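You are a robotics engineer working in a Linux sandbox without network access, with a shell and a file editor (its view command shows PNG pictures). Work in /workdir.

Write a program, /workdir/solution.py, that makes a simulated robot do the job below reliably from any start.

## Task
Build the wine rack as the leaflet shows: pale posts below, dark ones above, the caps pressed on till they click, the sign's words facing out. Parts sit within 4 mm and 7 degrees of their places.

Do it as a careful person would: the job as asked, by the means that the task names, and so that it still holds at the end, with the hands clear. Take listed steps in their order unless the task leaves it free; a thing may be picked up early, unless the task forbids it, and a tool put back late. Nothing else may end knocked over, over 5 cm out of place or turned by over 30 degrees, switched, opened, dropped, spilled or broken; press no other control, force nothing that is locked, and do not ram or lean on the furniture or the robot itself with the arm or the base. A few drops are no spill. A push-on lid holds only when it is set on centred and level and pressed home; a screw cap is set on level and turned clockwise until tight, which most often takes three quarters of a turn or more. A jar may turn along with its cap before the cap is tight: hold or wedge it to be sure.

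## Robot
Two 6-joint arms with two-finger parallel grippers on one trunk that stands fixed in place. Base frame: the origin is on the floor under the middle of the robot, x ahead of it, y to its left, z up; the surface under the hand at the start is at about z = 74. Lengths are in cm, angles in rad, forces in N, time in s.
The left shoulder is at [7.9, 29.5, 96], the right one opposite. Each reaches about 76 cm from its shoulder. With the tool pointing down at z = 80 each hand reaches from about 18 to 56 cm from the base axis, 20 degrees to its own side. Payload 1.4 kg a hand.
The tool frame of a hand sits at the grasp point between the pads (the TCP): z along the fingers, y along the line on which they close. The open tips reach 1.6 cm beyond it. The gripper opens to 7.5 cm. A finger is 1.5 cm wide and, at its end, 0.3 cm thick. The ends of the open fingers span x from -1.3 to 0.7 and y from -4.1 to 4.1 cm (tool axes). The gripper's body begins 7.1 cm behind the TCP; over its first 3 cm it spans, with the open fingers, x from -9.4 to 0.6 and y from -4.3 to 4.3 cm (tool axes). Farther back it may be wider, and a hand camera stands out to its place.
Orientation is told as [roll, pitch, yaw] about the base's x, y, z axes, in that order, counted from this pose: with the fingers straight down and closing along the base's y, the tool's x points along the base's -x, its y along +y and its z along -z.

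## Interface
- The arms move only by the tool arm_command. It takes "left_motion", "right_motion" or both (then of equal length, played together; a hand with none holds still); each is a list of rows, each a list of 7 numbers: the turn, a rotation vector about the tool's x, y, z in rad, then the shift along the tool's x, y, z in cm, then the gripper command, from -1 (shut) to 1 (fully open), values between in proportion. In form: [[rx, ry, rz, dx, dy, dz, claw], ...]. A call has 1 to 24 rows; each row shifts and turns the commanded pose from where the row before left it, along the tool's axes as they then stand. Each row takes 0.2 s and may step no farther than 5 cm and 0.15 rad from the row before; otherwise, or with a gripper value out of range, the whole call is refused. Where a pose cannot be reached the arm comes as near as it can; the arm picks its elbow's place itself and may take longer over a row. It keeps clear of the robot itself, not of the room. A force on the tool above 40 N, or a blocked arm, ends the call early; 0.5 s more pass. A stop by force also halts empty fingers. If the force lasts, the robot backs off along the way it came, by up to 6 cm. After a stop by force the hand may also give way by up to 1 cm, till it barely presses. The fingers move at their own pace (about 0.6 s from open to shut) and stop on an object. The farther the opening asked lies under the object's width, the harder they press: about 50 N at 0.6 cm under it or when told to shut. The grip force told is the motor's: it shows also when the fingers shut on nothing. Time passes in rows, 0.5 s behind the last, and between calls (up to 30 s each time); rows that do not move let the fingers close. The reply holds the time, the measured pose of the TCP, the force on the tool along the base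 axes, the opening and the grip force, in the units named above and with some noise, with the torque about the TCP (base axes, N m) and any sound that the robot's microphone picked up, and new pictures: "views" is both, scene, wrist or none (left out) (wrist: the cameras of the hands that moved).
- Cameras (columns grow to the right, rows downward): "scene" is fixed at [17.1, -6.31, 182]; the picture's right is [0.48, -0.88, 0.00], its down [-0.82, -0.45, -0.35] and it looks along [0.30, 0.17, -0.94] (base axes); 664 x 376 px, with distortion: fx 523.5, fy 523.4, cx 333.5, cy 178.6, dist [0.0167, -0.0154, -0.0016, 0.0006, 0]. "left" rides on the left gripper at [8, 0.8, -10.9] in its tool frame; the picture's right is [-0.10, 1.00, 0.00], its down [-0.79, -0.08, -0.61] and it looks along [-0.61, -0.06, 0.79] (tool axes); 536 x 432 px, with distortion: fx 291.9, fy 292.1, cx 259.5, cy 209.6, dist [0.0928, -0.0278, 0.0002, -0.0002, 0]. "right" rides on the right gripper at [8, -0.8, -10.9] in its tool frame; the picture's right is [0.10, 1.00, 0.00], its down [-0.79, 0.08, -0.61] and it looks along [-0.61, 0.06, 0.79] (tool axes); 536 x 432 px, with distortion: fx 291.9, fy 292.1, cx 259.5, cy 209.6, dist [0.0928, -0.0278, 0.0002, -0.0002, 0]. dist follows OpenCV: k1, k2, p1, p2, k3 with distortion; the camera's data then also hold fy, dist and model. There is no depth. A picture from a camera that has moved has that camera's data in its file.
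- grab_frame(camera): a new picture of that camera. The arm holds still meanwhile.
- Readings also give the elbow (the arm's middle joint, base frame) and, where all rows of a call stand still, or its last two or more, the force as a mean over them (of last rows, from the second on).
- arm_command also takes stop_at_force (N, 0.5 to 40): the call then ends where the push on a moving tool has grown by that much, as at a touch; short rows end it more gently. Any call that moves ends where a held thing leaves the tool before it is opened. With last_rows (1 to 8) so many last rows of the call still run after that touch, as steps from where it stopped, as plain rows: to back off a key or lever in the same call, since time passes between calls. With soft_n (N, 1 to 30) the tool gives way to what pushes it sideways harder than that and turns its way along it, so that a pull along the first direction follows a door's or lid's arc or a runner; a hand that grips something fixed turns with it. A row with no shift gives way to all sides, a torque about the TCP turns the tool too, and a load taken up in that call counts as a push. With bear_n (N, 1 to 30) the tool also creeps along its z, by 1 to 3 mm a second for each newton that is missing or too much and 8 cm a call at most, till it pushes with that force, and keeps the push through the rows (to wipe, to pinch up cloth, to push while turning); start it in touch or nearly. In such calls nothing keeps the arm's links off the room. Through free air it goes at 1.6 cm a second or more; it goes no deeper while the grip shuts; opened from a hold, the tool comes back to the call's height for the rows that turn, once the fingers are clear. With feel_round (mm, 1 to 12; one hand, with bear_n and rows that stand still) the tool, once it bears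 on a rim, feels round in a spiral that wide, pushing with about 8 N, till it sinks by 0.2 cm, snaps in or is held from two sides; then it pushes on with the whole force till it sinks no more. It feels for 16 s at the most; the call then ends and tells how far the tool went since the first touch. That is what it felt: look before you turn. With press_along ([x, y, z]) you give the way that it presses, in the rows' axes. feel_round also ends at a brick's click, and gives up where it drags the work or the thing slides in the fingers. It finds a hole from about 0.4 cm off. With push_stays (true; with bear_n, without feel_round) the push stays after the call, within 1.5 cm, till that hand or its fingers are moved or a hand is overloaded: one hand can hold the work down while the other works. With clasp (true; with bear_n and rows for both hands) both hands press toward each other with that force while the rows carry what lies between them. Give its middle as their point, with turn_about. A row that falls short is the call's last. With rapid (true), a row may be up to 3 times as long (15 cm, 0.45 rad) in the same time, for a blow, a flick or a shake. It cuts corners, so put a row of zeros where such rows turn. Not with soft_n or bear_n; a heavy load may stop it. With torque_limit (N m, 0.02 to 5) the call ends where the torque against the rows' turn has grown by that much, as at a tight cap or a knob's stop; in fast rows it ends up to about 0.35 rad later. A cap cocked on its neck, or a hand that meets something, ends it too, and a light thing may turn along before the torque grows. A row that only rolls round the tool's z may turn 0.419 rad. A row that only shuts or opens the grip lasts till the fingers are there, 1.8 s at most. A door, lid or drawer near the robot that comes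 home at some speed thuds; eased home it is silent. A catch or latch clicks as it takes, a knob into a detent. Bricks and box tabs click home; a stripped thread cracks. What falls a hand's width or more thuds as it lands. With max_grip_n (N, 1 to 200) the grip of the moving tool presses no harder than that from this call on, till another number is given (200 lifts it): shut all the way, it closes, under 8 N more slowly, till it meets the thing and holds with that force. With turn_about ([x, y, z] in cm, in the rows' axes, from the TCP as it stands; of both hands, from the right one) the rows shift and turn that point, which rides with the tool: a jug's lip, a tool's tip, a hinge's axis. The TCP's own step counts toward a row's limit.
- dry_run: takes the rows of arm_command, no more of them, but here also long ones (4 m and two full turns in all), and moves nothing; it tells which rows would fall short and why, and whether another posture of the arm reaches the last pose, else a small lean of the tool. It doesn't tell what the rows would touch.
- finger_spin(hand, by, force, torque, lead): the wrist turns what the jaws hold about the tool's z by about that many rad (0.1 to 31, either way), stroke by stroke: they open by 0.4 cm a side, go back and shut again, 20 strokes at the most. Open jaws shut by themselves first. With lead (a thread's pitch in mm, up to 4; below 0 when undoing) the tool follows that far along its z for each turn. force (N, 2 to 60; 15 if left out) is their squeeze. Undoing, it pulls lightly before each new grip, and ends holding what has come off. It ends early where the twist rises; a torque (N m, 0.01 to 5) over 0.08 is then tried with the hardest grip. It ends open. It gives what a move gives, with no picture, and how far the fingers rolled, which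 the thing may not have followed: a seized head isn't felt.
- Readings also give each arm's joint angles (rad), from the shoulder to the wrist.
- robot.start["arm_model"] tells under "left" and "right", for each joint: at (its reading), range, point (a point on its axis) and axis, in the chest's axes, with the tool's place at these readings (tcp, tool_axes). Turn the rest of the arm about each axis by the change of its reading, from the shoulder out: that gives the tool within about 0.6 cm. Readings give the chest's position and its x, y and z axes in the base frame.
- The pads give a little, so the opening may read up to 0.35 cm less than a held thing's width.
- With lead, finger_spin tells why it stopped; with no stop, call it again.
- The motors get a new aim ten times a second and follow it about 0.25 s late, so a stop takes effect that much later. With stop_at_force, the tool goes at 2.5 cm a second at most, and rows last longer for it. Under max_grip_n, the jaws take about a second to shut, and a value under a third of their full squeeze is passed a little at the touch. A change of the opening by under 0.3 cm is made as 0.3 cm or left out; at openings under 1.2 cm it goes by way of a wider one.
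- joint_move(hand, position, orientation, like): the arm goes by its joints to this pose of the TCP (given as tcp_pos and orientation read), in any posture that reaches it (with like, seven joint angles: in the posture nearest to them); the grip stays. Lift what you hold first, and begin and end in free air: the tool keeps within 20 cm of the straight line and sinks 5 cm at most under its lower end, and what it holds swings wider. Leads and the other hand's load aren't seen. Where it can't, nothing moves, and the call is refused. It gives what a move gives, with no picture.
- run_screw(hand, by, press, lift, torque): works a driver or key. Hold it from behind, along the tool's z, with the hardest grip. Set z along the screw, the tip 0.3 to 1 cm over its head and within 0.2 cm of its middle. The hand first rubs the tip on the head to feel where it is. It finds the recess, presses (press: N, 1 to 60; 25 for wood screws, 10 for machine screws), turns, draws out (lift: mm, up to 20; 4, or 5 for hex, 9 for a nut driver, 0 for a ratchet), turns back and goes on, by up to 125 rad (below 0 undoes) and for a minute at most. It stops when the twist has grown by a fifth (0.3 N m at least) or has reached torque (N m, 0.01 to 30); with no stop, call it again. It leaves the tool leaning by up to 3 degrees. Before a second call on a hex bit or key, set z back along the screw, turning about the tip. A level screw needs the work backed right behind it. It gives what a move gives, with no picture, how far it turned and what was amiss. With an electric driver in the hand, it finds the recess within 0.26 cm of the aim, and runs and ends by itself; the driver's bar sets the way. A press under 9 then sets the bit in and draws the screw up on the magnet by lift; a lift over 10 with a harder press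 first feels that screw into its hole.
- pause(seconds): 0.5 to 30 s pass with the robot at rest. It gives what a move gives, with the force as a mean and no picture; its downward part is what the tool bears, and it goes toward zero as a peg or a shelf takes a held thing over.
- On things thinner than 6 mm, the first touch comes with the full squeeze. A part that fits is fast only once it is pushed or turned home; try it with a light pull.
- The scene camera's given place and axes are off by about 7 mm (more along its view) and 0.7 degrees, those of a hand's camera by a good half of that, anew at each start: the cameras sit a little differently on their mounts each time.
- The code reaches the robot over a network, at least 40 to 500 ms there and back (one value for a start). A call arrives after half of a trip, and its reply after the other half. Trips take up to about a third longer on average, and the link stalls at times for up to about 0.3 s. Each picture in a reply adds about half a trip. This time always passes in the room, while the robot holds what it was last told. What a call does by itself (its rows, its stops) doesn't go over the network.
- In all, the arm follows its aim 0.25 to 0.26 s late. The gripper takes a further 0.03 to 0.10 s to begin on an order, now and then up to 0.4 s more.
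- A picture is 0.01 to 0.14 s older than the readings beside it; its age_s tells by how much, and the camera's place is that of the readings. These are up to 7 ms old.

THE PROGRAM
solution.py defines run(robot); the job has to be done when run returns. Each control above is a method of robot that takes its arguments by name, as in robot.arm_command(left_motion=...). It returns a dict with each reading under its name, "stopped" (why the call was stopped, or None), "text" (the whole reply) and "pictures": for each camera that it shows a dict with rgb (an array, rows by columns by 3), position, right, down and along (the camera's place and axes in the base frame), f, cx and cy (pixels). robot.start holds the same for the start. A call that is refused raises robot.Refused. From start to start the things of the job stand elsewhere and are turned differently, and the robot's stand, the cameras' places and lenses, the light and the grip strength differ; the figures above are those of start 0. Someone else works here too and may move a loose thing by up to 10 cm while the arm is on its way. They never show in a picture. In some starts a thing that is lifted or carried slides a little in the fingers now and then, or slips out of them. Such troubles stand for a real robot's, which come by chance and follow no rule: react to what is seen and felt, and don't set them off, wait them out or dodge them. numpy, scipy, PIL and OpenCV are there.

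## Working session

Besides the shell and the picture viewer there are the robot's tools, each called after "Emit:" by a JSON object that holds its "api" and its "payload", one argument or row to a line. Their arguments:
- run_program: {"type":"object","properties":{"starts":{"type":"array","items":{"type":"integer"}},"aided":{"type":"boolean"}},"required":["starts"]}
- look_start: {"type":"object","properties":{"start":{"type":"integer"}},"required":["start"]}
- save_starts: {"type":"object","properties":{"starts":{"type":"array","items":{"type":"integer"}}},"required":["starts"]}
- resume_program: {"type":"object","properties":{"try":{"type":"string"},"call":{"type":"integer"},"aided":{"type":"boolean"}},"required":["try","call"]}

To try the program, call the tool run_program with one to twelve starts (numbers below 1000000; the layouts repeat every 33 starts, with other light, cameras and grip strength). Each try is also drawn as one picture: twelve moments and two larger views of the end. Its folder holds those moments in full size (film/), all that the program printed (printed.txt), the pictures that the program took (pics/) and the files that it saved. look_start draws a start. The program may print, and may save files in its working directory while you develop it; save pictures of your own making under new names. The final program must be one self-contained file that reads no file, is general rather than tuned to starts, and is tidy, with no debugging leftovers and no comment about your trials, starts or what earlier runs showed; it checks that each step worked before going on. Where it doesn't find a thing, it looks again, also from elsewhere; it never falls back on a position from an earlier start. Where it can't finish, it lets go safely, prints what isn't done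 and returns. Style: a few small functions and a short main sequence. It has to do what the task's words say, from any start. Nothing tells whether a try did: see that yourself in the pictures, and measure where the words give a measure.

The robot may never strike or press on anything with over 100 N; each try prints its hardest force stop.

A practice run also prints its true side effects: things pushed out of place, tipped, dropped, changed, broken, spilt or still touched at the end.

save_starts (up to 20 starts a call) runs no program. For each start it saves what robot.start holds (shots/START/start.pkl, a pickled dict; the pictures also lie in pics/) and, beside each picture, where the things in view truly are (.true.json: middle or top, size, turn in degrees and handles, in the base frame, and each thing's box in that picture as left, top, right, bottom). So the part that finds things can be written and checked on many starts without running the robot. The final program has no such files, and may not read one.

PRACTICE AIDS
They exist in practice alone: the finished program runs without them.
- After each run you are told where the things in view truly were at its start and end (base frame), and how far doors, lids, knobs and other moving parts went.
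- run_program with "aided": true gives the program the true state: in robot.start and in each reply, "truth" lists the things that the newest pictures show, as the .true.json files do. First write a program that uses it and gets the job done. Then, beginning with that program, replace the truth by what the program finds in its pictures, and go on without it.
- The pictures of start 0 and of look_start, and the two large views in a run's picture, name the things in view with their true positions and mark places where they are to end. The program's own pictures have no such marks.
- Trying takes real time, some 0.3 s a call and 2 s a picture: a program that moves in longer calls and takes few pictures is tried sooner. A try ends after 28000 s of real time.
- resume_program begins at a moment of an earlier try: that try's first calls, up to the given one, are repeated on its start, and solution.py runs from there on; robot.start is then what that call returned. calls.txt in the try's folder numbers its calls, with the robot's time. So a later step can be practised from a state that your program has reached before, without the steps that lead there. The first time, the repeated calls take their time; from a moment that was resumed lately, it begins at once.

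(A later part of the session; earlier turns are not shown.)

```bash
cd /workdir && cat src/j_plan.py src/k_skills.py
```

```text
# ---------------------------------------------------------------- choosing grasps and viewpoints

BACK = 4.5  # from how far back the fingers come in
DEPTH = {"rail": DOWEL, "sign": RIM - BOARD, "pale post": DOWEL - RAIL, "dark post": DOWEL - RAIL, "cap": DOWEL - RAIL}
ROLLS = (0, 8, -8, 16, -16, 24, -24, 32, -32)  # by so many degrees a rail turns itself square in the closing fingers


def grasp(x, height, depth, lean, yaw=0.0, roll=0.0):
    """The tool's pose on a part, the pads meeting it so far beyond the TCP."""
    return pose((x, 0, height), (roll, 0, 0)) @ pointing((0, 0, 0), yaw, np.radians(lean)) @ shift(z=-depth)


class Handling:
    """A way to hold a kind of part: its width there, the grasps with their costs, and the part's symmetry."""

    def __init__(self, width, grasps, symmetry, rolls=(0,), sink=0.0):
        self.width, self.opening, self.room, self.sink = width, width + 1.6, 0.1, sink
        self.grasps, self.costs = (np.array(column) for column in zip(*grasps))
        self.turns = np.array([flat(0, 0, 0, 2 * np.pi * i / symmetry) for i in range(symmetry)])
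        self.ways = np.array([turn @ pose((0, 0, 1.4), (a, 0, 0)) @ shift(z=-1.4) for turn in self.turns for a in np.radians(rolls)])
        self.lifts = np.array([shift(z=1.6 * abs(np.sin(a))) for a in np.radians(rolls)] * symmetry)
        self.way_costs = np.tile(np.abs(rolls) / 6, symmetry)

    def tight(self):
        """The same for a narrow place: the fingers barely open, and may brush what is beside them."""
        other = copy.copy(self)
        other.opening, other.room = self.width + 0.7, -0.25
        return other


POSTS = Handling(2.2, [(grasp(0, 5.6, 0, lean), abs(lean - 30) / 40) for lean in (-25, 15, 30, 40, 50, 58)], 18)
DOWELS = Handling(0.8, [(grasp(0, BOARD + 2.1, 0, lean), abs(lean - 20) / 40) for lean in (0, 20, 35, 48)], 18)
HANDLING = {
    "pale post": POSTS, "dark post": POSTS,
    "cap": Handling(2.2, [(grasp(0, 1.45, 0.8, lean), abs(lean) / 40) for lean in (-22, 0, 15, 28, 38, 45)]
                    + [(grasp(0, 1.95, 0.9, lean), 2.5) for lean in (48, 53)], 18),
    "rail": Handling(2.2, [(grasp(x, 2.0, 0.3, lean), (x != LANDS[0]) + abs(lean - 15) / 40)
                           for x in (0, *LANDS) for lean in (0, 15, 28, 40)], 2, ROLLS),
    "sign": Handling(0.6, [(grasp(x, 3.1, 0.3, lean, yaw), abs(x) / 4 + abs(lean - 15) / 40)
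                           for x in (-1.6, 0, 1.6) for lean in (-15, 0, 15, 28, 38) for yaw in (0, np.pi)], 1)}


def across(places, rolls, leans=(-15, 0, 15, 28, 40), depth=0.9):
    """Grasps across a long part at some places (x, height), from the sides that these rolls turn up."""
    return [(grasp(x, height, depth, lean, 0, roll), abs(x) / 8 + abs(lean - 10) / 40)
            for x, height in places for roll in rolls for lean in leans]


def abreast(*heights):
    """Grasps on a post that lies."""
    return [(grasp(0, height, 0.9, side * lean), abs(lean - 90) / 60)
            for height in heights for side in (-1, 1) for lean in (48, 60, 75, 90, 105, 120, 132)]


SIDES, LYING_POSTS = (QUARTER, -QUARTER), [Handling(2.2, abreast(1.5, 3, 5.6), 18), Handling(0.8, abreast(10.4), 18)]
RIGHTING = Handling(2.2, [(grasp(0, 1.1, 0.9, lean), abs(lean - 4) / 12 - 4) for lean in (-63, -55, -47, 55, 62, 70)], 18)
FALLEN = {  # more ways to hold parts that have fallen over
    "pale post": LYING_POSTS, "dark post": LYING_POSTS,
    "cap": [Handling(2.2, [(grasp(0, 1.1, 0.9, lean), 16 + abs(lean) / 40) for lean in range(-165, 180, 15)], 18), RIGHTING],
    "rail": [Handling(2.2, across([(x, 1.4) for x in (-8.4, 0, 8.4, *LANDS)], [np.pi]), 2, ROLLS[:5]),
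             Handling(2.8, across([(x, 1.4) for x in LANDS], SIDES), 2, ROLLS[:5]),
             Handling(1.5, across([(x, 0.75) for x in (-8.4, 0, 8.4)], SIDES), 2, ROLLS[:5])],
    "sign": [Handling(4.2, across([(x, 2.1) for x in (-2.2, 2.2)], SIDES, (-25, -12, 0, 15, 25), 1.6), 2, sink=0.5)]}


def stances(space, poses, grasps, opening, rise, room=0.1):
    """For each grasp and each pose of a part: what it costs to come in, hold it and raise it, and the joint angles."""
    arm, T = space.arm, poses @ grasps[:, None]
    q, reached = arm.solve(T)
    costs, held = np.full(reached.shape, np.inf), q[reached]
    if reached.any():
        T = T[reached]
        near, fits = arm.solve(np.array([T, shift(z=rise) @ T, T @ shift(z=-BACK)]), held)
        gaps = space.gaps(*arm.spheres(near, opening))
        fits &= gaps.min(-1) > room
        costs[reached] = np.where(fits, arm.strain(near) + 2 * np.exp(-gaps.clip(0) / 0.8).sum(-1), np.inf).max(0)
    return costs, q


def as_held(rig, arm, poses, rise):
    """For some poses of a hand's load, what it costs to put it there with the grasp that it has, and the joint angles."""
    costs, q = stances(rig.workspace(arm), poses, inv(arm.load.T)[None], arm.gap + 1.6, rise)
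    return costs[0], q[0]


class Grips:
    """For each arm and grasp, the best way to hold a part at one place."""

    def __init__(self, rig, part, T, picking, among=None, handling=None):
        self.handling = handling = handling or HANDLING[part.kind]
        self.ways = inv(T) @ handling.lifts @ T @ handling.ways if picking else handling.turns
        found = [stances(rig.workspace(arm, part, among), T @ self.ways, handling.grasps, handling.opening,
                         3.5 if picking else DEPTH[part.kind] + 1.2, handling.room) for arm in rig.arms]
        costs, self.angles = (np.array(column) for column in zip(*found))
        costs = costs + (handling.way_costs if picking else 0) + handling.costs[:, None] / 2 + rig.whim(costs.shape)
        self.cost, self.best = costs.min(-1), costs.argmin(-1)

    def of(self, choice):
        """The turn of the part's frame and the joint angles for one arm and grasp."""
        return self.ways[self.best[choice]], self.angles[choice][self.best[choice]]


def meeting(rig, giver, part, held, width, wanted):
    """Where the other hand can take over a part that is held so: both arms' joint angles, its turn and the grasp."""
    taker, handling, rng = rig.other(giver), HANDLING[part.kind], np.random.default_rng(rig.troubles)
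    g, t = np.indices((len(handling.grasps), len(handling.turns))).reshape(2, -1)
    holds, ours, theirs = held @ handling.turns[t] @ handling.grasps[g], hand_spheres(width + 1.6), hand_spheres(handling.opening)
    apart = np.min([(norm(apply(shift(z=away) @ holds @ shift(z=-back), theirs[:, :3])[:, :, None] - ours[:, :3])
                     - theirs[:, 3:] - ours[:, 3]).min((1, 2)) for away, back in ((0, 0), (0, 2), (0, BACK), (3, 0))], 0)
    extra = wanted[g] + np.where(apart > 0.4, 5 * np.exp(-apart), np.inf)
    side = np.sign(giver.pivots[0, 1])
    draws = rng.uniform([22, -26, 84, -1.9, -0.3, -2], [48, 26, 114, 0.6, 1.8, 2], (5000, 6))
    T = np.array([pointing(p, side * yaw, lean) @ flat(0, 0, 0, spin) for *p, yaw, lean, spin in draws])
    q, reached = giver.solve(T)
    T, q = T[reached & (giver.strain(q) < 2)], q[reached & (giver.strain(q) < 2)]
    options = T[:, None] @ holds
    outward = unit(T[:, None, :3, 3] - taker.pivots[0] - (0, 0, 25))
    awkward = options[..., 2, 0] / 2 - (options[..., :3, 2] * outward).sum(-1) + extra / 6 + rng.normal(0, 0.25, options.shape[:2])
    i, j = np.arange(len(T)).repeat(3), np.argsort(awkward, 1)[:, :3].ravel()
    near, reached = taker.solve(np.array([options[i, j], options[i, j] @ shift(z=-BACK)]))
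    costs = np.where(reached, taker.strain(near), np.inf).max(0) + giver.strain(q[i]) + extra[j] + (T[i, 2, 3] - 84) / 15
    kept = np.argsort(costs)[:min(600, np.isfinite(costs).sum())]
    if not len(kept):
        return None
    space, load = Space(None, TRUNK + rig.fixed, [other for other in rig.scene.parts if other is not part]), filling(part.kind)
    (a, a_radii), (b, b_radii) = giver.spheres(q[i[kept]]), taker.spheres(near[:, kept])
    room = np.min([space.gaps(a, a_radii).min(-1), space.gaps(b, b_radii).min((0, -1)),
                   space.gaps(apply(T[i[kept]] @ held, load[:, :3]), load[:, 3]).min(-1)], 0)
    limbs = (a_radii[:, None] > 3.9) | (b_radii > 3.9)
    between = np.array([(norm(x[:, None] - y) - a_radii[:, None] - b_radii)[limbs].min() for x, y in zip(a, b[0])])
    costs = np.where((room > 2.5) & (between > 5), costs[kept] + 4 * np.exp(-room / 4) + 8 * np.exp(-between / 4), np.inf)
    best = kept[costs.argmin()]
    log("meeting", giver.side, len(T), len(kept), costs.min(), T[i[best], :3, 3], "apart", apart[j[best]], "grasp", g[j[best]])  # dev
    return (q[i[best]], near[0, best], handling.turns[t[j[best]]], handling.grasps[g[j[best]]]) if costs.min() < np.inf else None


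def free_spots(rig, part, reserved=(), margin=2.5):
    """Poses on the table at which a part would stand well clear of all else."""
    front, right, left = rig.edges
    yaws = np.radians({"rail": [90, 75, 105, 60, 120, 0], "sign": range(0, 360, 45)}.get(part.kind, [0]))
    spots = np.array([flat(x, y, TABLE, yaw) for x in np.arange(front + 3.5, 56, 1.4 * margin) for y in np.arange(-45, 56, 4) for yaw in yaws])
    spheres = filling(part.kind)
    points = apply(spots, spheres[:, :3])
    others = [other for other in rig.scene.parts if other is not part] + list(reserved)
    clear = Space(None, rig.fixed[1:], others).gaps(points, spheres[:, 3]).min(-1) > margin
    clear &= Space(None, [], [rig.base, *reserved]).gaps(points, spheres[:, 3]).min(-1) > margin + 3 * (part.kind != "rail")
    inside = (points[..., 0] > front + 3) & (points[..., 1] > right + 5) & (points[..., 1] < left - 3)
    return list(spots[clear & inside.all(1)])


def thinned(spots, toward, count):
    """The spots nearest to a place that are not right beside each other."""
    kept = []
    for spot in sorted(spots, key=lambda T: norm(T[:2, 3] - toward)):
        if len(kept) < count and all(norm(spot[:2, 3] - T[:2, 3]) + 8 * abs(wrap(heading(spot) - heading(T))) > 5 for T in kept):
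            kept.append(spot)
    return kept


def viewpoint(rig, arm, points, square_to=None, unlike=()):
    """The cost and the joint angles of a view on these points: steep and unlike some others, or square to a direction."""
    other, middle = rig.other(arm), points.mean(0)
    options = np.array(list(itertools.product(np.radians(np.arange(-150, 151, 15)), np.radians([12, 25, 37, 50, 65, 78]),
                                              (22, 29, 36, 44, 53), (-0.4, 0, 0.4))))
    T = np.array([flat(*middle, yaw) @ pose(turn=(0, up, 0)) @ shift(-far) @ pose(turn=(0, -up, 0)) @
                  pointing((0, 0, 0), aside, 1.27 - up) @ shift(*-arm.camera.T[:3, 3]) for yaw, up, far, aside in options])
    q, reached = arm.solve(T)
    reached &= np.isfinite(arm.strain(q))
    if not reached.any():
        return np.inf, arm.parked
    q, options, eyes = q[reached], options[reached], T[reached] @ arm.camera.T
    spheres, load = arm.spheres(q, 0.0), [other.load] if other.load else []
    clear = Space(arm, TRUNK, []).gaps(*spheres).min(-1) > 1.5
    clear &= Space(arm, rig.fixed + rig.unknown(), rig.scene.parts).gaps(*spheres).min(-1) > 3.5
    room = Space(arm, [], load, other.coarse(other.q)).gaps(*spheres).min(-1)
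    x, y = np.moveaxis(arm.camera.project(eyes, points)[0] - arm.camera.centre, -1, 0)
    shown = (np.abs(x) < 235) & (y > -185) & (y < np.clip(np.abs(x) - 90, -50, 100))
    rays = eyes[:, None, :3, 3] - points
    rays = points[:, None] + rays[:, :, None] * np.linspace(4.5 / norm(rays), 0.9, 16, axis=-1)[..., None]
    sight = Space(arm, [], rig.scene.parts, other.coarse(other.q))
    shown &= sight.gaps(rays).min(-1) > 0.3
    costs = 6 * (~shown).mean(1) + np.abs(x.mean(1)) / 200 + options[:, 2] / 12 + arm.strain(q) + 0.4 * norm(q - arm.q)
    costs += 1.5 * np.maximum(0, 8 - room) + rig.whim(len(q)) / 2
    if square_to is None:
        costs += 2.5 * np.maximum(0, 0.9 - options[:, 1])
    else:
        costs += 2.5 * np.abs(np.cos(options[:, 0] - square_to)) + 2 * np.abs(options[:, 1] - 0.65)
    for T in unlike:
        costs += 5 * np.exp(-norm(unit(eyes[:, :3, 3] - middle) - unit(T[:3, 3] - middle)) / 0.5)
    costs[~clear | (room < 3)] = np.inf
    log("viewpoint", arm.side, costs.min(), np.degrees(options[costs.argmin(), :2]), options[costs.argmin(), 2], shown[costs.argmin()].mean())  # dev
    return costs.min(), q[costs.argmin()] if costs.min() < np.inf else arm.parked
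# ---------------------------------------------------------------- picking up and setting down

IN_HAND = np.array([0.25, 0.02, 0.25, 0.006, 0.04, 0.006])  # doubt about a held part, in the tool's axes
SEATED = np.array([0.05, 0.05, 0.03, 0.003, 0.003, 0.003])


class Seat:
    """Where a part belongs: on one or two of the corners' dowels at a level, or in the slot."""

    def __init__(self, rig, kind, corners=(), level=0):
        self.rig, self.kind, self.corners, self.level = rig, kind, corners, level
        self.part, self.wanted = None, None

    def posts(self):
        return [self.rig.posts.get((corner, self.level - 1)) for corner in self.corners]

    def local(self):
        if not self.corners:
            return shift(0, SLOT, BOARD)
        feet = np.array([apply(post.T, (0, 0, POST)) if post else (*corner, BOARD + self.level * (RAIL + POST))
                         for corner, post in zip(self.corners, self.posts())])
        if self.kind != "rail":
            return shift(*feet[0]) @ shift(z=RAIL)
        return flat(*feet.mean(0), np.arctan2(*(feet[1] - feet[0])[1::-1]))

    def pose(self):
        return self.rig.base.world() @ self.local()

    def holds(self, part, slack=0.42):
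        """Whether a part is down in this seat, or no more than so far above it."""
        miss = min((offsets(part, self, self.pose() @ turn) for turn in HANDLING[self.kind].turns), key=lambda m: norm(m).max())
        upright = part.world()[2, 2] > 0.99
        return upright and norm(miss[:, :2]).max() < 0.65 and np.abs(miss[:, 2]).max() < slack

    def receive(self, part):
        """Enters a part as sitting here."""
        turn = min(HANDLING[self.kind].turns, key=lambda turn: abs(wrap(heading(self.pose() @ turn) - heading(part.world()))))
        part.parent, part.T, part.fallen, self.part = self.rig.base, self.local() @ turn, False, part
        self.rig.scene.doubt(part, SEATED)
        for post in self.posts():
            (post or self.rig.base).under.append(part)
        if "post" in self.kind:
            self.rig.posts[self.corners[0], self.level] = part

    def marks(self):
        """The points of the part, in its own frame, that have to meet the seat."""
        half = {"rail": SPAN, "sign": 3.5}.get(self.kind, 0.0)
        return np.array([(-half, 0, 0), (half, 0, 0)])

    def entry(self, end):
        """The part's poses, from its seat, right over it, just caught, and on the way in."""
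        depth = DEPTH[self.kind]
        if self.kind != "sign":
            return [shift(z=depth + 0.4), shift(z=depth - 1.35)]
        # the slot has no lead-in: one corner goes first, and then along the slot to its end
< truncated lines 248-314 >
...art's marks miss those of a part at this pose."""
    return apply(part.world(), seat.marks()) - apply(T, seat.marks())


def let_go(rig, arm):
    arm.load = None
    rig.set_fingers(min(7.5, arm.gap + 1.7), arm)
    rig.withdraw(arm, back=6.5)


def catch(rig, arm, seat, turn):
    """Lines the load up over its seat by the pictures of both hands, and tries till it goes a little way on."""
    part = arm.load
    over, caught, *onward = min(map(seat.entry, (-1, 1)), key=lambda entry: as_held(
        rig, arm, seat.pose() @ np.array(entry) @ turn, 1)[0].max())

    def hover(aside, within):
        T = seat.pose() @ aside @ over @ turn
        rig.hover(arm, tool_at(arm, T), apply(T, seat.marks()), within)
    hover(shift(z=0.5), 1.0)
    for attempt in range(10):
        aside = flat(0, 0, 0, 2.4 * attempt) @ shift(0.07 * np.sqrt(max(0, attempt - 1))) @ flat(0, 0, 0, -2.4 * attempt)
        for _ in range(3 if attempt % 3 == 0 else 1):
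            before = offsets(part, seat, seat.pose() @ turn)
            if attempt % 3 == 0:
                rig.scene.loosen(arm.grip, 0.4 * IN_HAND)
                tally = rig.look(*rig.arms, at=part)
                log("look: change", offsets(part, seat, seat.pose() @ turn) - before, "share", share(tally, part), "grip", twist(arm.grip.T))  # dev
            change = np.abs(offsets(part, seat, seat.pose() @ turn) - before).max()
            hover(aside, 0.07)
            if change < 0.12:
                break
        T = seat.pose() @ aside @ caught @ turn
        log("hover", offsets(part, seat, T))  # dev
        rig.glide(arm, tool_at(arm, T), pace=0.4)
        rig.scene.drift(arm, 0.3)
        log("PROBE", part.kind, attempt, offsets(part, seat, T), twist(aside)[:2])  # dev
        if offsets(part, seat, T)[:, 2].max() < 0.5 * (over[2, 3] - caught[2, 3]) - 0.15:
            return rig.glide(arm, *(tool_at(arm, seat.pose() @ step @ turn) for step in onward + [shift(z=-0.1)]), pace=0.6)
    raise Trouble(f"the {part.kind} does not go on")


def press_home(rig, arm):
    """Presses a cap on, harder each time, and tells whether it has clicked; other parts only get a touch."""
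    for force in (18, 25, 33) if arm.load.kind == "cap" else (3,):
        rig.press(arm, force)
        log("push", force, arm.force, rig.sounds)  # dev
        if arm.load.kind == "cap" and ("snap" in rig.sounds or "click" in rig.sounds):
            return True
    return False


def put_on(rig, arm, seat, turn, q):
    part, depth, watcher = arm.load, DEPTH[arm.load.kind], rig.other(arm)
    for post in seat.posts():
        (post or rig.base).under.append(part)
    over, reached = arm.solve(np.array([tool_at(arm, shift(z=depth + z) @ seat.pose() @ turn) for z in (2.2, 1.7, 1.2)]), q)
    rig.move(arm, over[np.argmax(reached & np.isfinite(arm.strain(over)) | [False, False, True])])
    rig.move(watcher, viewpoint(rig, watcher, apply(shift(z=depth) @ seat.pose(), seat.marks()), heading(arm.world()))[1], 0.0)
    for _ in range(3):
        rig.sounds = ""
        catch(rig, arm, seat, turn)
        clicked = press_home(rig, arm)
        rig.scene.loosen(arm.grip, IN_HAND)
        rig.scene.drift(arm, 1.0)
        tally = rig.look(*rig.arms, at=part)
        miss = offsets(part, seat, seat.pose() @ turn)
        log("SEATED?", miss, "share", share(tally, part), "click" * clicked, "grip", twist(arm.grip.T))  # dev
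        if clicked or part.kind != "cap" and seat.holds(part):
            seat.receive(part)
            return let_go(rig, arm)
        if part.kind != "cap" and seat.holds(part, 0.6 * depth):
            set_down(rig, part, part.world(), 0.1)
            rig.scene.loosen(part, [0, 0, 0.6, 0, 0.04 * (part.kind == "rail"), 0])
            let_go(rig, arm)
            return check(rig, part, *rig.arms)
        rig.withdraw(arm, up=max(0.5, depth + 0.8 - miss[:, 2].min()))
    raise Trouble(f"the {part.kind} does not go on")


def put_down(rig, arm, T, q):
    """Lowers the load onto the table, to this pose."""
    part = arm.load
    rig.move(arm, arm.solve(tool_at(arm, shift(z=3) @ T), q)[0])
    rig.look(arm, at=part)
    rig.hover(arm, tool_at(arm, shift(z=0.8) @ T), T[None, :3, 3], 0.3)
    rig.glide(arm, tool_at(arm, shift(z=-0.3) @ T), pace=0.5)
    set_down(rig, part, flat(*part.world()[:2, 3], T[2, 3], heading(part.world())) if T[2, 2] > 0.999 else T, 0.3)
    let_go(rig, arm)


def carry(rig, part, goal, taking, leaving):
    """Takes a part to a seat or a spot with the best arm and grasp."""
    costs = taking.cost + leaving.cost
    choice = np.unravel_index(costs.argmin(), costs.shape)
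    arm, (way, q_take), (turn, q_leave) = rig.arms[choice[0]], taking.of(choice), leaving.of(choice)
    log("CARRY", part.kind, part.world()[:3, 3], "to", (goal.pose() if isinstance(goal, Seat) else goal)[:3, 3], arm.side, "grasp", choice[1], "way", taking.best[choice], "cost", taking.cost[choice], leaving.cost[choice])  # dev
    make_room(rig, arm, q_take, q_leave)
    pick(rig, arm, part, taking.handling, taking.handling.grasps[choice[1]], way, q_take)
    if isinstance(goal, Seat):
        put_on(rig, arm, goal, turn, q_leave)
    else:
        put_down(rig, arm, goal @ turn, q_leave)
        check(rig, part, arm)


def loose(rig, kind):
    return [part for part in rig.scene.parts if part.kind == kind and part.parent is None]


def stage(rig, part, spots, onward=None, among=None):
    """Carries a part to the best of the first few spots from which it can later be taken on, if there is one."""
    taking, options = Grips(rig, part, part.T, True), []
    for T in spots if np.isfinite(taking.cost).any() else []:
        now = Grips(rig, part, T, False)
        later = Grips(rig, part, T, False, among) if among else now
        cost = (taking.cost + now.cost).min() + (later.cost + (onward or later).cost).min()
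        options += [(cost, T, now)] if np.isfinite(cost) else []
        if len(options) == 4:
            break
    if options:
        _, T, now = min(options, key=lambda option: option[0])
        carry(rig, part, T, taking, now)
    return bool(options)


def lies(part):
    """The poses, from a spot, in which a held part can be put down: upright, so that it tips upright, or lying."""
    options = [pointing((0, 0, 0), 0, lean) @ part.T for lean in np.radians(np.arange(-38, 47, 7))]
    tipping = sorted((T for T in options if T[2, 2] > 0.88 and part.kind == "cap"), key=lambda T: -T[2, 2])
    lying = min(options[1:-1], key=lambda T: abs(T[2, 2]) if part.kind == "cap" else np.ptp(apply(T, part.shape.points)[:, 2]))
    return [np.eye(4)] + [shift(*-apply(T, part.shape.middle)[:2], -apply(T, part.shape.points)[:, 2].min()) @ T
                          for T in tipping[:3] + [lying]]


def set_aside(rig, arm):
    """Puts what a hand holds on a free spot, upright if the grasp allows it, and a cap at least so that it can be righted."""
    part = arm.load
    for margin, lie in itertools.product((2.5, 1.2), lies(part)):
        spots = thinned(free_spots(rig, part, margin=margin), (34, arm.pivots[0, 1] / 1.5), 40)
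        poses = np.array([spot @ turn @ lie for spot in spots for turn in HANDLING[part.kind].turns])
        costs, q = as_held(rig, arm, poses, 3) if spots else (np.inf, None)
        if np.min(costs) == np.inf:
            continue
        best = np.argsort(costs + np.linspace(0, 2, len(costs)))[:min(200, np.isfinite(costs).sum())]
        if part.kind == "cap" and lie[2, 2] < 0.8:
            grasps = np.concatenate([RIGHTING.grasps, flat(0, 0, 0, np.pi) @ RIGHTING.grasps])
            onward = [stances(rig.workspace(hand), poses[best], grasps, RIGHTING.opening + 1, 3.5)[0] for hand in rig.arms]
            best = best[np.argsort(costs[best] + np.min(onward + np.tile(RIGHTING.costs, 2)[:, None], (0, 1), initial=50))]
        log("ASIDE", part.kind, poses[best[0], :2, 3], "tilt", np.degrees(np.arccos(lie[2, 2])), poses[best[0], :3, 2])  # dev
        make_room(rig, arm, q[best[0]])
        put_down(rig, arm, poses[best[0]], q[best[0]])
        return mislay(rig, part)
    raise Trouble(f"there is no room to put the {part.kind} down")


def wishes(rig, part, seat):
    """For each arm, what each grasp is worth to it when it takes a part over."""
    return np.minimum(Grips(rig, part, seat.pose(), False).cost, 15 + HANDLING[part.kind].costs)


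def deliver(rig, arm, seat):
    """Puts the load on its seat; if the grasp does not allow that, it hands the load over or puts it down."""
    part, handling, taker = arm.load, HANDLING[seat.kind], rig.other(arm)
    costs, q = as_held(rig, arm, seat.pose() @ handling.turns, DEPTH[part.kind] + 1.2)
    log("DELIVER", part.kind, arm.side, costs.min())  # dev
    if costs.min() < (5 if part.fallen else np.inf):
        make_room(rig, arm, q[costs.argmin()])
        return put_on(rig, arm, seat, handling.turns[costs.argmin()], q[costs.argmin()])
    plan = part.kind != "cap" and meeting(rig, arm, part, arm.grip.T @ part.T, arm.gap, wishes(rig, part, seat)[rig.arms.index(taker)])
    if not plan:
        return set_aside(rig, arm)
    q_giver, q_taker, turn, G = plan
    park(rig, taker)
    rig.move(arm, q_giver)
    pick(rig, taker, part, handling, G, turn, q_taker)
    part.fallen = False


def salvage(rig, part, seat, tight=False):
    """Picks a part up, however it lies, if there is a grasp from which it can be taken on."""
    options, wanted = [], wishes(rig, part, seat) if part.kind != "cap" else np.zeros((2, 1))
    for handling in [HANDLING[part.kind]] + (FALLEN[part.kind] if part.fallen else []):
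        taking = Grips(rig, part, part.T, True, handling=handling.tight() if tight else handling)
        leaving = Grips(rig, part, seat.pose(), False, handling=handling).cost if seat else taking.cost + np.inf
        costs = taking.cost + np.where(leaving < 5, leaving, 6 + (wanted.min(1)[::-1, None] > 14) * 4)
        options += [(costs[choice], leaving[choice] < 5, taking, choice) for choice in zip(*np.nonzero(costs < np.inf))]
    for cost, direct, taking, choice in sorted(options, key=lambda option: option[0])[:8]:
        arm, G, (way, q) = rig.arms[choice[0]], taking.handling.grasps[choice[1]], taking.of(choice)
        if direct or part.kind == "cap" or meeting(rig, arm, part, inv(G), taking.handling.width, wanted[1 - choice[0]]):
            log("SALVAGE", part.kind, arm.side, taking.handling.width, choice[1], cost, direct, len(options), "tight" * tight)  # dev
            park(rig, rig.other(arm))
            pick(rig, arm, part, taking.handling, G, way, q)
            return True
    return not tight and salvage(rig, part, seat, True)


def pushes(rig, part):
    """Ways to push a part along the table: how open the place is that it gets to, and where the push begins and ends."""
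    spheres, (front, right, left) = filling(part.kind), rig.edges
    points, radii = apply(part.T, spheres[:, :3]), spheres[:, 3] / 1.2
    others = Space(None, rig.fixed[1:], [other for other in rig.scene.parts if other is not part])
    for angle in np.arange(16) * np.pi / 8:
        way = np.array([np.cos(angle), np.sin(angle), 0])
        swept = points + np.arange(9)[:, None, None] * way
        gaps, (x, y, _) = others.gaps(swept, radii).min(-1), swept.mean(1).T
        inside = (x > min(x[0], front + 5) - 0.1) & (y > min(y[0], right + 7) - 0.1) & (y < max(y[0], left - 7) + 0.1)
        far = np.logical_and.accumulate(inside & (gaps > min(gaps[0], 0) - 0.3)).sum() - 1
        offset = points - points.mean(0)
        rear = (offset @ way + 1.5 * np.abs(np.cross(offset, way)[:, 2])).argmin()
        start = points[rear] - (1.2 * radii[rear] + 1.0) * way
        start[2] = max(start[2] - 0.4, TABLE + 0.45)
        if far > 2:
            handy = min(abs(norm(arm.pivots[0, :2] - (x[far], y[far])) - 38) for arm in rig.arms)
            yield min(gaps[far], 7) + far / 4 - max(handy - 8, 0) / 2, start, start + (far + 1) * way


def nudge(rig, part):
    """Pushes a part that cannot be gripped toward the open with the shut fingertips, if that can be done."""
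    tips = np.array([pointing((0, 0, 0), *np.radians([yaw, lean])) @ shift(z=-FINGERTIP[2])
                     for yaw in range(-150, 181, 30) for lean in (-25, 0, 22, 42)])
    options = []
    for (gain, start, end), arm in itertools.product(pushes(rig, part), rig.arms):
        costs, q = stances(rig.workspace(arm), shift(*start)[None], tips, 0.0, 1, -0.15)
        costs += stances(rig.workspace(arm, part), np.array([shift(*(start + end) / 2), shift(*end)]), tips, 0.0, 1, -0.15)[0].max(1, keepdims=True)
        costs = costs[:, 0] / 3 - gain + rig.whim(1)
        options.append((costs.min(), arm, q[costs.argmin(), 0], tips[costs.argmin()], start, end))
    if not any(option[0] < np.inf for option in options):
        return False
    cost, arm, q, tip, start, end = min(options, key=lambda option: option[0])
    log("NUDGE", part.kind, arm.side, start, end, cost)  # dev
    park(rig, rig.other(arm))
    rig.move(arm, arm.solve(shift(*start) @ tip @ shift(z=-BACK), q)[0], 0.0)
    close_in(rig, arm, part, inv(part.T) @ shift(*start) @ tip)
    mislay(rig, part)
    part.T = shift(*(end - start)) @ part.T
    rig.glide(arm, shift(*(end - start)) @ arm.world(), pace=0.5)
    rig.withdraw(arm, back=6.5)
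    return True


def fetch(rig, seat):
    """Takes a part straight to its seat, or else into a hand or to a spot from which it can be taken there."""
    parts = sorted(loose(rig, seat.kind), key=lambda part: part.T[0, 3])
    if any(salvage(rig, part, seat) or nudge(rig, part) for part in parts if part.fallen):
        return
    parts = [part for part in parts if not part.fallen][:1 if seat.kind == "rail" and rig.troubles < 2 else 6]
    if not parts:
        raise Trouble(f"no {seat.kind} can be reached")
    takings = {part: Grips(rig, part, part.T, True) for part in parts}
    leaving = Grips(rig, parts[0], seat.pose(), False)
    part = min(parts, key=lambda part: (takings[part].cost + leaving.cost).min() + 5 * (part is not seat.wanted))
    if np.isfinite(takings[part].cost + leaving.cost).any():
        return carry(rig, part, seat, takings[part], leaving)
    part = min(parts, key=lambda part: takings[part].cost.min())
    spots = thinned(free_spots(rig, part), (32, (part.T[1, 3] + seat.pose()[1, 3]) / 2), 60)
    if not (stage(rig, part, spots, leaving) or salvage(rig, part, seat) or nudge(rig, part)):
        raise Trouble(f"there is no way to bring the {part.kind} to its seat")


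def bring(rig, seat):
    """Takes a part one stage nearer to its seat, and tells whether the seat is filled."""
    holders = [arm for arm in rig.arms if arm.load]
    seated = [part for part in loose(rig, seat.kind) if seat.holds(part) and seat.kind != "cap"]
    if seated:
        seat.receive(seated[0])
    elif holders:
        deliver(rig, holders[0], seat)
    elif not seat.part:
        fetch(rig, seat)
    return seat.part is not None
```

```bash
cd /workdir && cat src/l_arrange.py src/m_recover.py src/z_main.py
```

```text
# ---------------------------------------------------------------- sliding the base into reach

RIM_POINTS = np.array([(x, y, 1) for x in np.linspace(-16, 16, 17) for y in np.linspace(-9.85, 9.85, 11)
                       if abs(x) == 16 or abs(y) == 9.85])


def slide(start, end, count):
    """Poses on the straight way from one pose on the table to another."""
    step, turn = end[:3, 3] - start[:3, 3], wrap(heading(end) - heading(start))
    return np.array([shift(*t * step) @ start @ flat(0, 0, 0, t * turn) for t in np.linspace(0, 1, count)])


def in_the_way(rig, goals):
    """For each goal of the base, the things that it would meet on its way there."""
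    others = [part for part in rig.scene.parts if part is not rig.base and part.parent is None]
    swept = np.array([apply(slide(rig.base.T, goal, 7), RIM_POINTS) for goal in goals])
    gaps = np.array([Space(None, [], [part]).gaps(swept).min(-1) for part in others])
    met = (gaps < np.minimum(gaps[..., :1] - 0.1, 2.2)).any(-1)
    return [list(itertools.compress(others, column)) for column in met.T]


def fetching_costs(rig, kind):
    """For each arm and grasp, what it costs to get a part of this kind into the hand, if need be by way of the table."""
    parts = sorted(loose(rig, kind), key=lambda part: part.T[0, 3])[:3]
    direct = np.min([Grips(rig, part, part.T, True).cost for part in parts] or [np.zeros((2, 1))], 0)
    return HANDLING[kind].costs / 2 + np.minimum(direct - direct.min(), {"sign": 8, "rail": 4}.get(kind, 0.5))


def best_place(rig):
    """The pose of the base at which all seats are well in reach, for the least shifting of things."""
    front, T = rig.edges[0], rig.base.T
    goals = [flat(x, y, T[2, 3], heading(T) + turn) for x in np.arange(30, 47, 2) for y in np.arange(-12, 16, 3)
             for turn in np.radians([0, -12, 12, -25, 25, -40, 40])]
    goals = np.array([T] + [goal for goal in goals if apply(goal, RIM_POINTS)[:, 0].min() > front - 1])
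    costs = np.array([sum(np.inf if part in rig.stuck or part.fallen else {"cap": 1.5, "rail": 5}.get(part.kind, np.inf) for part in met)
                      for met in in_the_way(rig, goals)])
    costs[1:] += 2 + norm(apply(goals[1:], RIM_POINTS) - apply(T, RIM_POINTS)).max(1) / 6
    costs += np.maximum(0, 23 - apply(goals, RIM_POINTS)[..., 0].min(1)) / 2
    seats = sorted(sum(rig.steps, []), key=lambda seat: (len(seat.corners) == 1, -seat.level if seat.corners else -1.5))
    fetching = {kind: fetching_costs(rig, kind) for kind in {seat.kind for seat in seats}}
    for i, seat in enumerate(seats):
        kept = np.argsort(costs)[:min(np.isfinite(costs).sum(), max(16, 600 >> i))]
        goals, costs, handling = goals[kept], costs[kept], HANDLING[seat.kind]
        if not len(goals):
            raise Trouble("there is no room to build the rack in")
        poses = (goals[:, None] @ seat.local() @ handling.turns[::1 + (len(handling.turns) > 2)]).reshape(-1, 4, 4)
        options = [stances(Space(arm, TRUNK + rig.fixed, []), poses, handling.grasps, handling.opening, DEPTH[seat.kind] + rise)[0] + extra[:, None] + tight
                   for arm, extra in zip(rig.arms, fetching[seat.kind]) for rise, tight in ((2.8, 0), (1.6, 1.5))[:1 + (seat.level == 2)]]
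        costs += 2 * np.min(options, (0, 1)).reshape(len(goals), -1).min(1)
    log("BASE", T[:2, 3], np.degrees(heading(T)), "to", goals[costs.argmin()][:2, 3], np.degrees(heading(goals[costs.argmin()])), costs.min())  # dev
    return goals[costs.argmin()]


def dowel_holds(rig, way):
    """For each arm the tool's pose on the base, and its joint angles, to take the base by two dowels along a way."""
    handling, choices = DOWELS, []
    holds = np.array([shift(*corner) @ turn for corner in CORNERS for turn in handling.turns])
    for arm in rig.arms:
        costs, q = stances(rig.workspace(arm), way[0] @ holds, handling.grasps, handling.opening, 1)
        costs += stances(rig.workspace(arm, rig.base), way[-1] @ holds, handling.grasps, handling.opening, 1)[0] + handling.costs[:, None]
        costs += np.abs(apply(way[0], holds[:, :3, 3])[:, 1] - arm.pivots[0, 1]) / 30
        order = np.argsort(costs, None)[:np.isfinite(costs).sum()]
        choices.append([(costs[g, h], holds[h] @ handling.grasps[g], q[g, h]) for g, h in zip(*np.unravel_index(order, costs.shape))])
    left, right = rig.arms
    for ours, theirs in sorted(itertools.product(*choices), key=lambda pair: pair[0][0] + pair[1][0]):
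        (_, hold, q), (_, other_hold, other_q) = ours, theirs
        if norm(hold[:2, 3] - other_hold[:2, 3]) > 20 and Space(left, [], [], right.coarse(other_q)).gaps(*left.spheres(q)).min() > 4:
            return [(left, hold, q), (right, other_hold, other_q)]
    raise Trouble("the base cannot be taken by both hands")


def drag(rig, goal):
    """Pinches two dowels and slides the base toward a pose."""
    base = rig.base
    holds = dowel_holds(rig, [base.T, goal])
    make_room(rig, rig.arms[0], holds[0][2])
    for arm, hold, q in holds:
        rig.move(arm, arm.solve(base.T @ hold @ shift(z=-BACK), q)[0], DOWELS.opening + 1)
    for arm, hold, _ in holds:
        close_in(rig, arm, base, hold)
    rig.set_fingers(0.0, *rig.arms)
    log("pinched", [arm.gap for arm in rig.arms])  # dev
    if min(arm.gap for arm in rig.arms) < 0.4:
        raise Trouble("a hand missed its dowel")
    aim, start = goal, base.T
    for _ in range(4):
        way = slide(start, aim, int(norm(apply(aim, RIM_POINTS) - apply(start, RIM_POINTS)).max() / 1.0) + 2)[1:]
        rig.play({arm: arm.led(arm.reach(way @ hold)) for arm, hold, _ in holds}, rest=2)
        (a, b), (u, v) = np.swapaxes([(arm.world()[:3, 3], hold[:3, 3]) for arm, hold, _ in holds], 0, 1)
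        yaw = np.arctan2(*(b - a)[1::-1]) - np.arctan2(*(v - u)[1::-1])
        base.T = flat(*(a + b)[:2] / 2, base.T[2, 3], yaw) @ shift(*-(u + v)[:2] / 2)
        log("dragged", base.T[:2, 3], np.degrees(heading(base.T)), [(arm.force, arm.gap) for arm in rig.arms])  # dev
        if norm(apply(goal, RIM_POINTS) - apply(base.T, RIM_POINTS)).max() < 1:
            break
        start, aim = aim, aim @ inv(base.T) @ goal
    rig.relax(*rig.arms)
    rig.set_fingers(DOWELS.opening + 1, *rig.arms)
    set_down(rig, base, base.T, 0.7)
    for arm in rig.arms:
        rig.withdraw(arm, back=6)
    check(rig, base, *rig.arms)


def finished(rig, T):
    """The parts of the rack up to its top rails, with the base at this pose."""
    return [Part("base", T)] + [Part(seat.kind, T @ seat.local()) for seat in sum(rig.steps[:-1], [])]


def arrange(rig):
    """Clears the base's way and slides it to where the whole rack can be reached."""
    goal = best_place(rig)
    way = [Part("base", T) for T in slide(rig.base.T, goal, 4)]
    for part in in_the_way(rig, [goal])[0]:
        spots = thinned(free_spots(rig, part, way), (30, part.T[1, 3]), 30)
        if not stage(rig, part, spots, among=rig.scene.parts + finished(rig, goal)):
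            rig.stuck.append(part)
            raise Trouble(f"a {part.kind} cannot be taken out of the way")
    for _ in range(3):
        if norm(apply(goal, RIM_POINTS) - apply(rig.base.T, RIM_POINTS)).max() > 1.6:
            drag(rig, goal)
    return True


def right_caps(rig):
    """Sets up a cap that lies on its side; tells whether there is none left that can be reached now."""
    for cap in loose(rig, "cap"):
        if cap.fallen and salvage(rig, cap, None):
            return set_aside(rig, cap.parent.parent)
    return True


def deal_caps(rig):
    """Gives each corner its cap, and brings out those that the finished rack would keep from the hand that needs them."""
    caps, seats, rack = [cap for cap in loose(rig, "cap") if not cap.fallen], rig.steps[-1], finished(rig, rig.base.T)
    if not caps:
        return True
    takings = [Grips(rig, cap, cap.T, True, rack) for cap in caps]
    leavings = [Grips(rig, caps[0], seat.pose(), False, rack) for seat in seats]
    costs = np.array([[min((taking.cost + leaving.cost).min(), 20) for leaving in leavings] for taking in takings])
    for i, j in zip(*linear_sum_assignment(costs)):
        seats[j].wanted = caps[i]
        if costs[i, j] > 6:
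            spots = thinned(free_spots(rig, caps[i]), (30, rig.arms[leavings[j].cost.min(1).argmin()].pivots[0, 1] / 1.5), 30)
            stage(rig, caps[i], spots, leavings[j], rack + loose(rig, "cap"))
    return True
# ---------------------------------------------------------------- getting over trouble

PATIENCE = 8  # so many troubles are borne in one step


def inspect(rig, points, count, square_to=None):
    """Views of some points from so many sides."""
    views = []
    for _ in range(count):
        options = [(*viewpoint(rig, arm, points, square_to, [view.T for view in views]), arm) for arm in rig.arms]
        _, q, arm = min(options, key=lambda option: option[0])
        make_room(rig, arm, q)
        rig.move(arm, q, 0.0)
        rig.look(arm)
        views += rig.seen
    return views


def read_sign(rig, sign, views):
    """Makes out which way the sign's words face, if need be by a look at its sides."""
    if lettered(views, sign.T)[1] < 0.4:
        views = views + inspect(rig, apply(sign.T, sign.shape.middles), 2, heading(sign.T))
    sign.T = lettered(views, sign.T)[0]
    rig.scene.doubt(sign, 0.2 * RESTING)


def examine(rig, part, views, point, paint):
    """Takes a close look at a sighting, and enters the lost part there if it matches."""
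    others = [other for other in rig.scene.parts if norm(other.world()[:2, 3] - point[:2]) < 30]
    space, corners = Space(None, [TOP], others), np.array(list(itertools.product(*zip(part.shape.points.min(0), part.shape.points.max(0)))))
    T = Traces(views, part.kind).poses(point, paint, space)[0][1]
    views += inspect(rig, apply(T, 1.2 * corners), 3)
    poses = Traces(views, part.kind).poses(point, paint, space)
    near = sorted(views, key=lambda view: norm(view.camera.project(view.T, point)[0] - (260, 130)) / 8 + norm(view.T[:3, 3] - point))[:4]
    matched, T = best_match(rig.scene.parts, near, part.kind, [T for score, T in poses[:12] if score > poses[0][0] - 0.15])
    log("EXAMINED", part.kind, matched, apply(T, part.shape.middle), "x", T[:3, 0], "z", T[:3, 2])  # dev
    if not is_seen(matched, part.kind):
        return False
    rig.missing.remove(part)
    T = lettered(views, T)[0] if part.kind == "sign" else T
    level = ground(rig, T) if part.kind != "mat" else flat(*T[:2, 3], TABLE, heading(T))
    standing = norm(apply(T, corners) - apply(level, corners)).max() < 0.6 or part.kind not in FALLEN
    set_down(rig, part, level if standing else T, 0.2)
    part.fallen = not standing
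    rig.scene.loosen(part, np.array([0.15, 0.15, 0.15, 0.01, 0.01, 0.01]) * part.fallen)
    if part.kind == "sign" and standing:
        read_sign(rig, part, views)
    return True


def survey(rig):
    """Finds all parts, and takes a closer look at the sign and at caps that may lie on their sides."""
    views = take_stock(rig, tour(rig))
    tally = fit_each(rig, views)
    for sign in loose(rig, "sign"):
        read_sign(rig, sign, views)
    for cap in loose(rig, "cap"):
        if share(tally, cap) < 0.77:
            mislay(rig, cap)
            fit_each(rig, views)
            examine(rig, cap, list(views), cap.T[:3, 3] + cap.shape.middle, BRASS)
    search(rig)
    return True


def search(rig):
    """Looks for the lost parts, first around where they last were and then all over the table."""
    front, right, _ = rig.edges
    around, views, tried = [part.T[:2, 3] for part in rig.missing if part.T[0, 3]], [], []
    for part in rig.scene.parts:
        if part.parent is None and any(norm(part.T[:2, 3] - place) < 25 for place in around):
            rig.scene.shake(part, 0.4)
    for x, y in around + [(front + dx, right + dy) for dy in (16, 44, 72, 100) for dx in (14, 40)]:
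        if rig.missing:
            points = np.array([(x + dx, y + dy, TABLE + 2) for dx in (-13, 0, 13) for dy in (-16, 0, 16)])
            views = views[-6:] + inspect(rig, points, 2)
            tally = fit_each(rig, views)
            for part in [part for part in rig.scene.parts if part.kind in FALLEN and part.parent is None]:
                if tally.get(part, (0, 0))[0] > 50 and share(tally, part) < 0.2:
                    log("GONE", part.kind, part.T[:3, 3], tally[part])  # dev
                    mislay(rig, part)
        for part in list(rig.missing):
            fit_each(rig, views)
            for point, paint in itertools.islice(Traces(views, part.kind).sightings(rig.edges, rig.base), 2):
                if not any(kind == part.kind and norm(point - place) < 4 for kind, place in tried):
                    if examine(rig, part, views, point, paint):
                        break
                    tried.append((part.kind, point))


def free_hands(rig):
    """Draws the hands back from the parts, and notes what they have lost."""
    rig.relax(*rig.arms)
    for arm in sorted(rig.arms, key=lambda arm: arm.load is not None):
        part = arm.load
        for below in rig.scene.parts:
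            below.under = [other for other in below.under if other is not part]
        if part and arm.gap < 0.3:
            arm.load = None
            mislay(rig, part)
        elif part:
            rig.lift_clear(arm)
        elif arm.gap > arm.opening + 0.3 or rig.space(arm).gaps(*arm.spheres(arm.q)).min() < 1:
            rig.set_fingers(min(7.5, max(arm.opening, arm.gap + 1.6)), arm)
            rig.withdraw(arm, back=6.5)
    for arm in sorted(rig.arms, key=lambda arm: -arm.world()[2, 3]):
        with contextlib.suppress(Trouble):
            if not arm.load:
                park(rig, arm)


def persist(rig, step, *things):
    """Repeats a step till it tells that it is done; after trouble it frees the hands and finds what got lost."""
    rig.troubles, trouble, searched = 0, None, list(rig.missing)
    for _ in range(24):
        try:
            if trouble:
                free_hands(rig)
            lost = rig.missing != searched or trouble and rig.missing
            for arm in rig.arms:
                if arm.load and (lost or step is not bring or trouble and rig.troubles % 2 == 0):
                    set_aside(rig, arm)
            if lost:
                search(rig)
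            trouble, searched = None, list(rig.missing)
            if step(rig, *things):
                return
        except Trouble as error:
            log("TROUBLE", error)  # dev
            trouble, rig.troubles = error, rig.troubles + 1
            if rig.troubles == PATIENCE:
                break
    raise trouble or Trouble("a step makes no headway")
# ---------------------------------------------------------------- the job


def leaflet(rig):
    """The seats in the leaflet's order, step by step."""
    steps = [[Seat(rig, "sign")]]
    for level, kind in enumerate(("pale post", "dark post", "cap")):
        steps.append([Seat(rig, "rail", ((-SPAN, y), (SPAN, y)), level) for y in ROWS])
        steps.append([Seat(rig, kind, (corner,), level) for corner in CORNERS])
    return steps


def build(rig):
    if not rig.steps:
        survey(rig)
        rig.steps = leaflet(rig)
        persist(rig, right_caps)
        persist(rig, arrange)
    for step in rig.steps:
        if step[0].kind == "rail":
            persist(rig, right_caps)
            persist(rig, deal_caps)
        for seat in sorted(step, key=lambda seat: -norm(seat.pose()[:2, 3] - (6, -20))):
            checkpoint(rig)  # dev
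            persist(rig, bring, seat)
    for arm in rig.arms:
        park(rig, arm)
    rig.look(*rig.arms)  # dev


def run(robot):
    robot = Recorder(robot)  # dev
    rig = Rig(robot)
    rig = resumed(RESUME) if RESUME else rig  # dev
    try:
        build(rig)
    except Trouble as trouble:
        print("Not done:", trouble)
```

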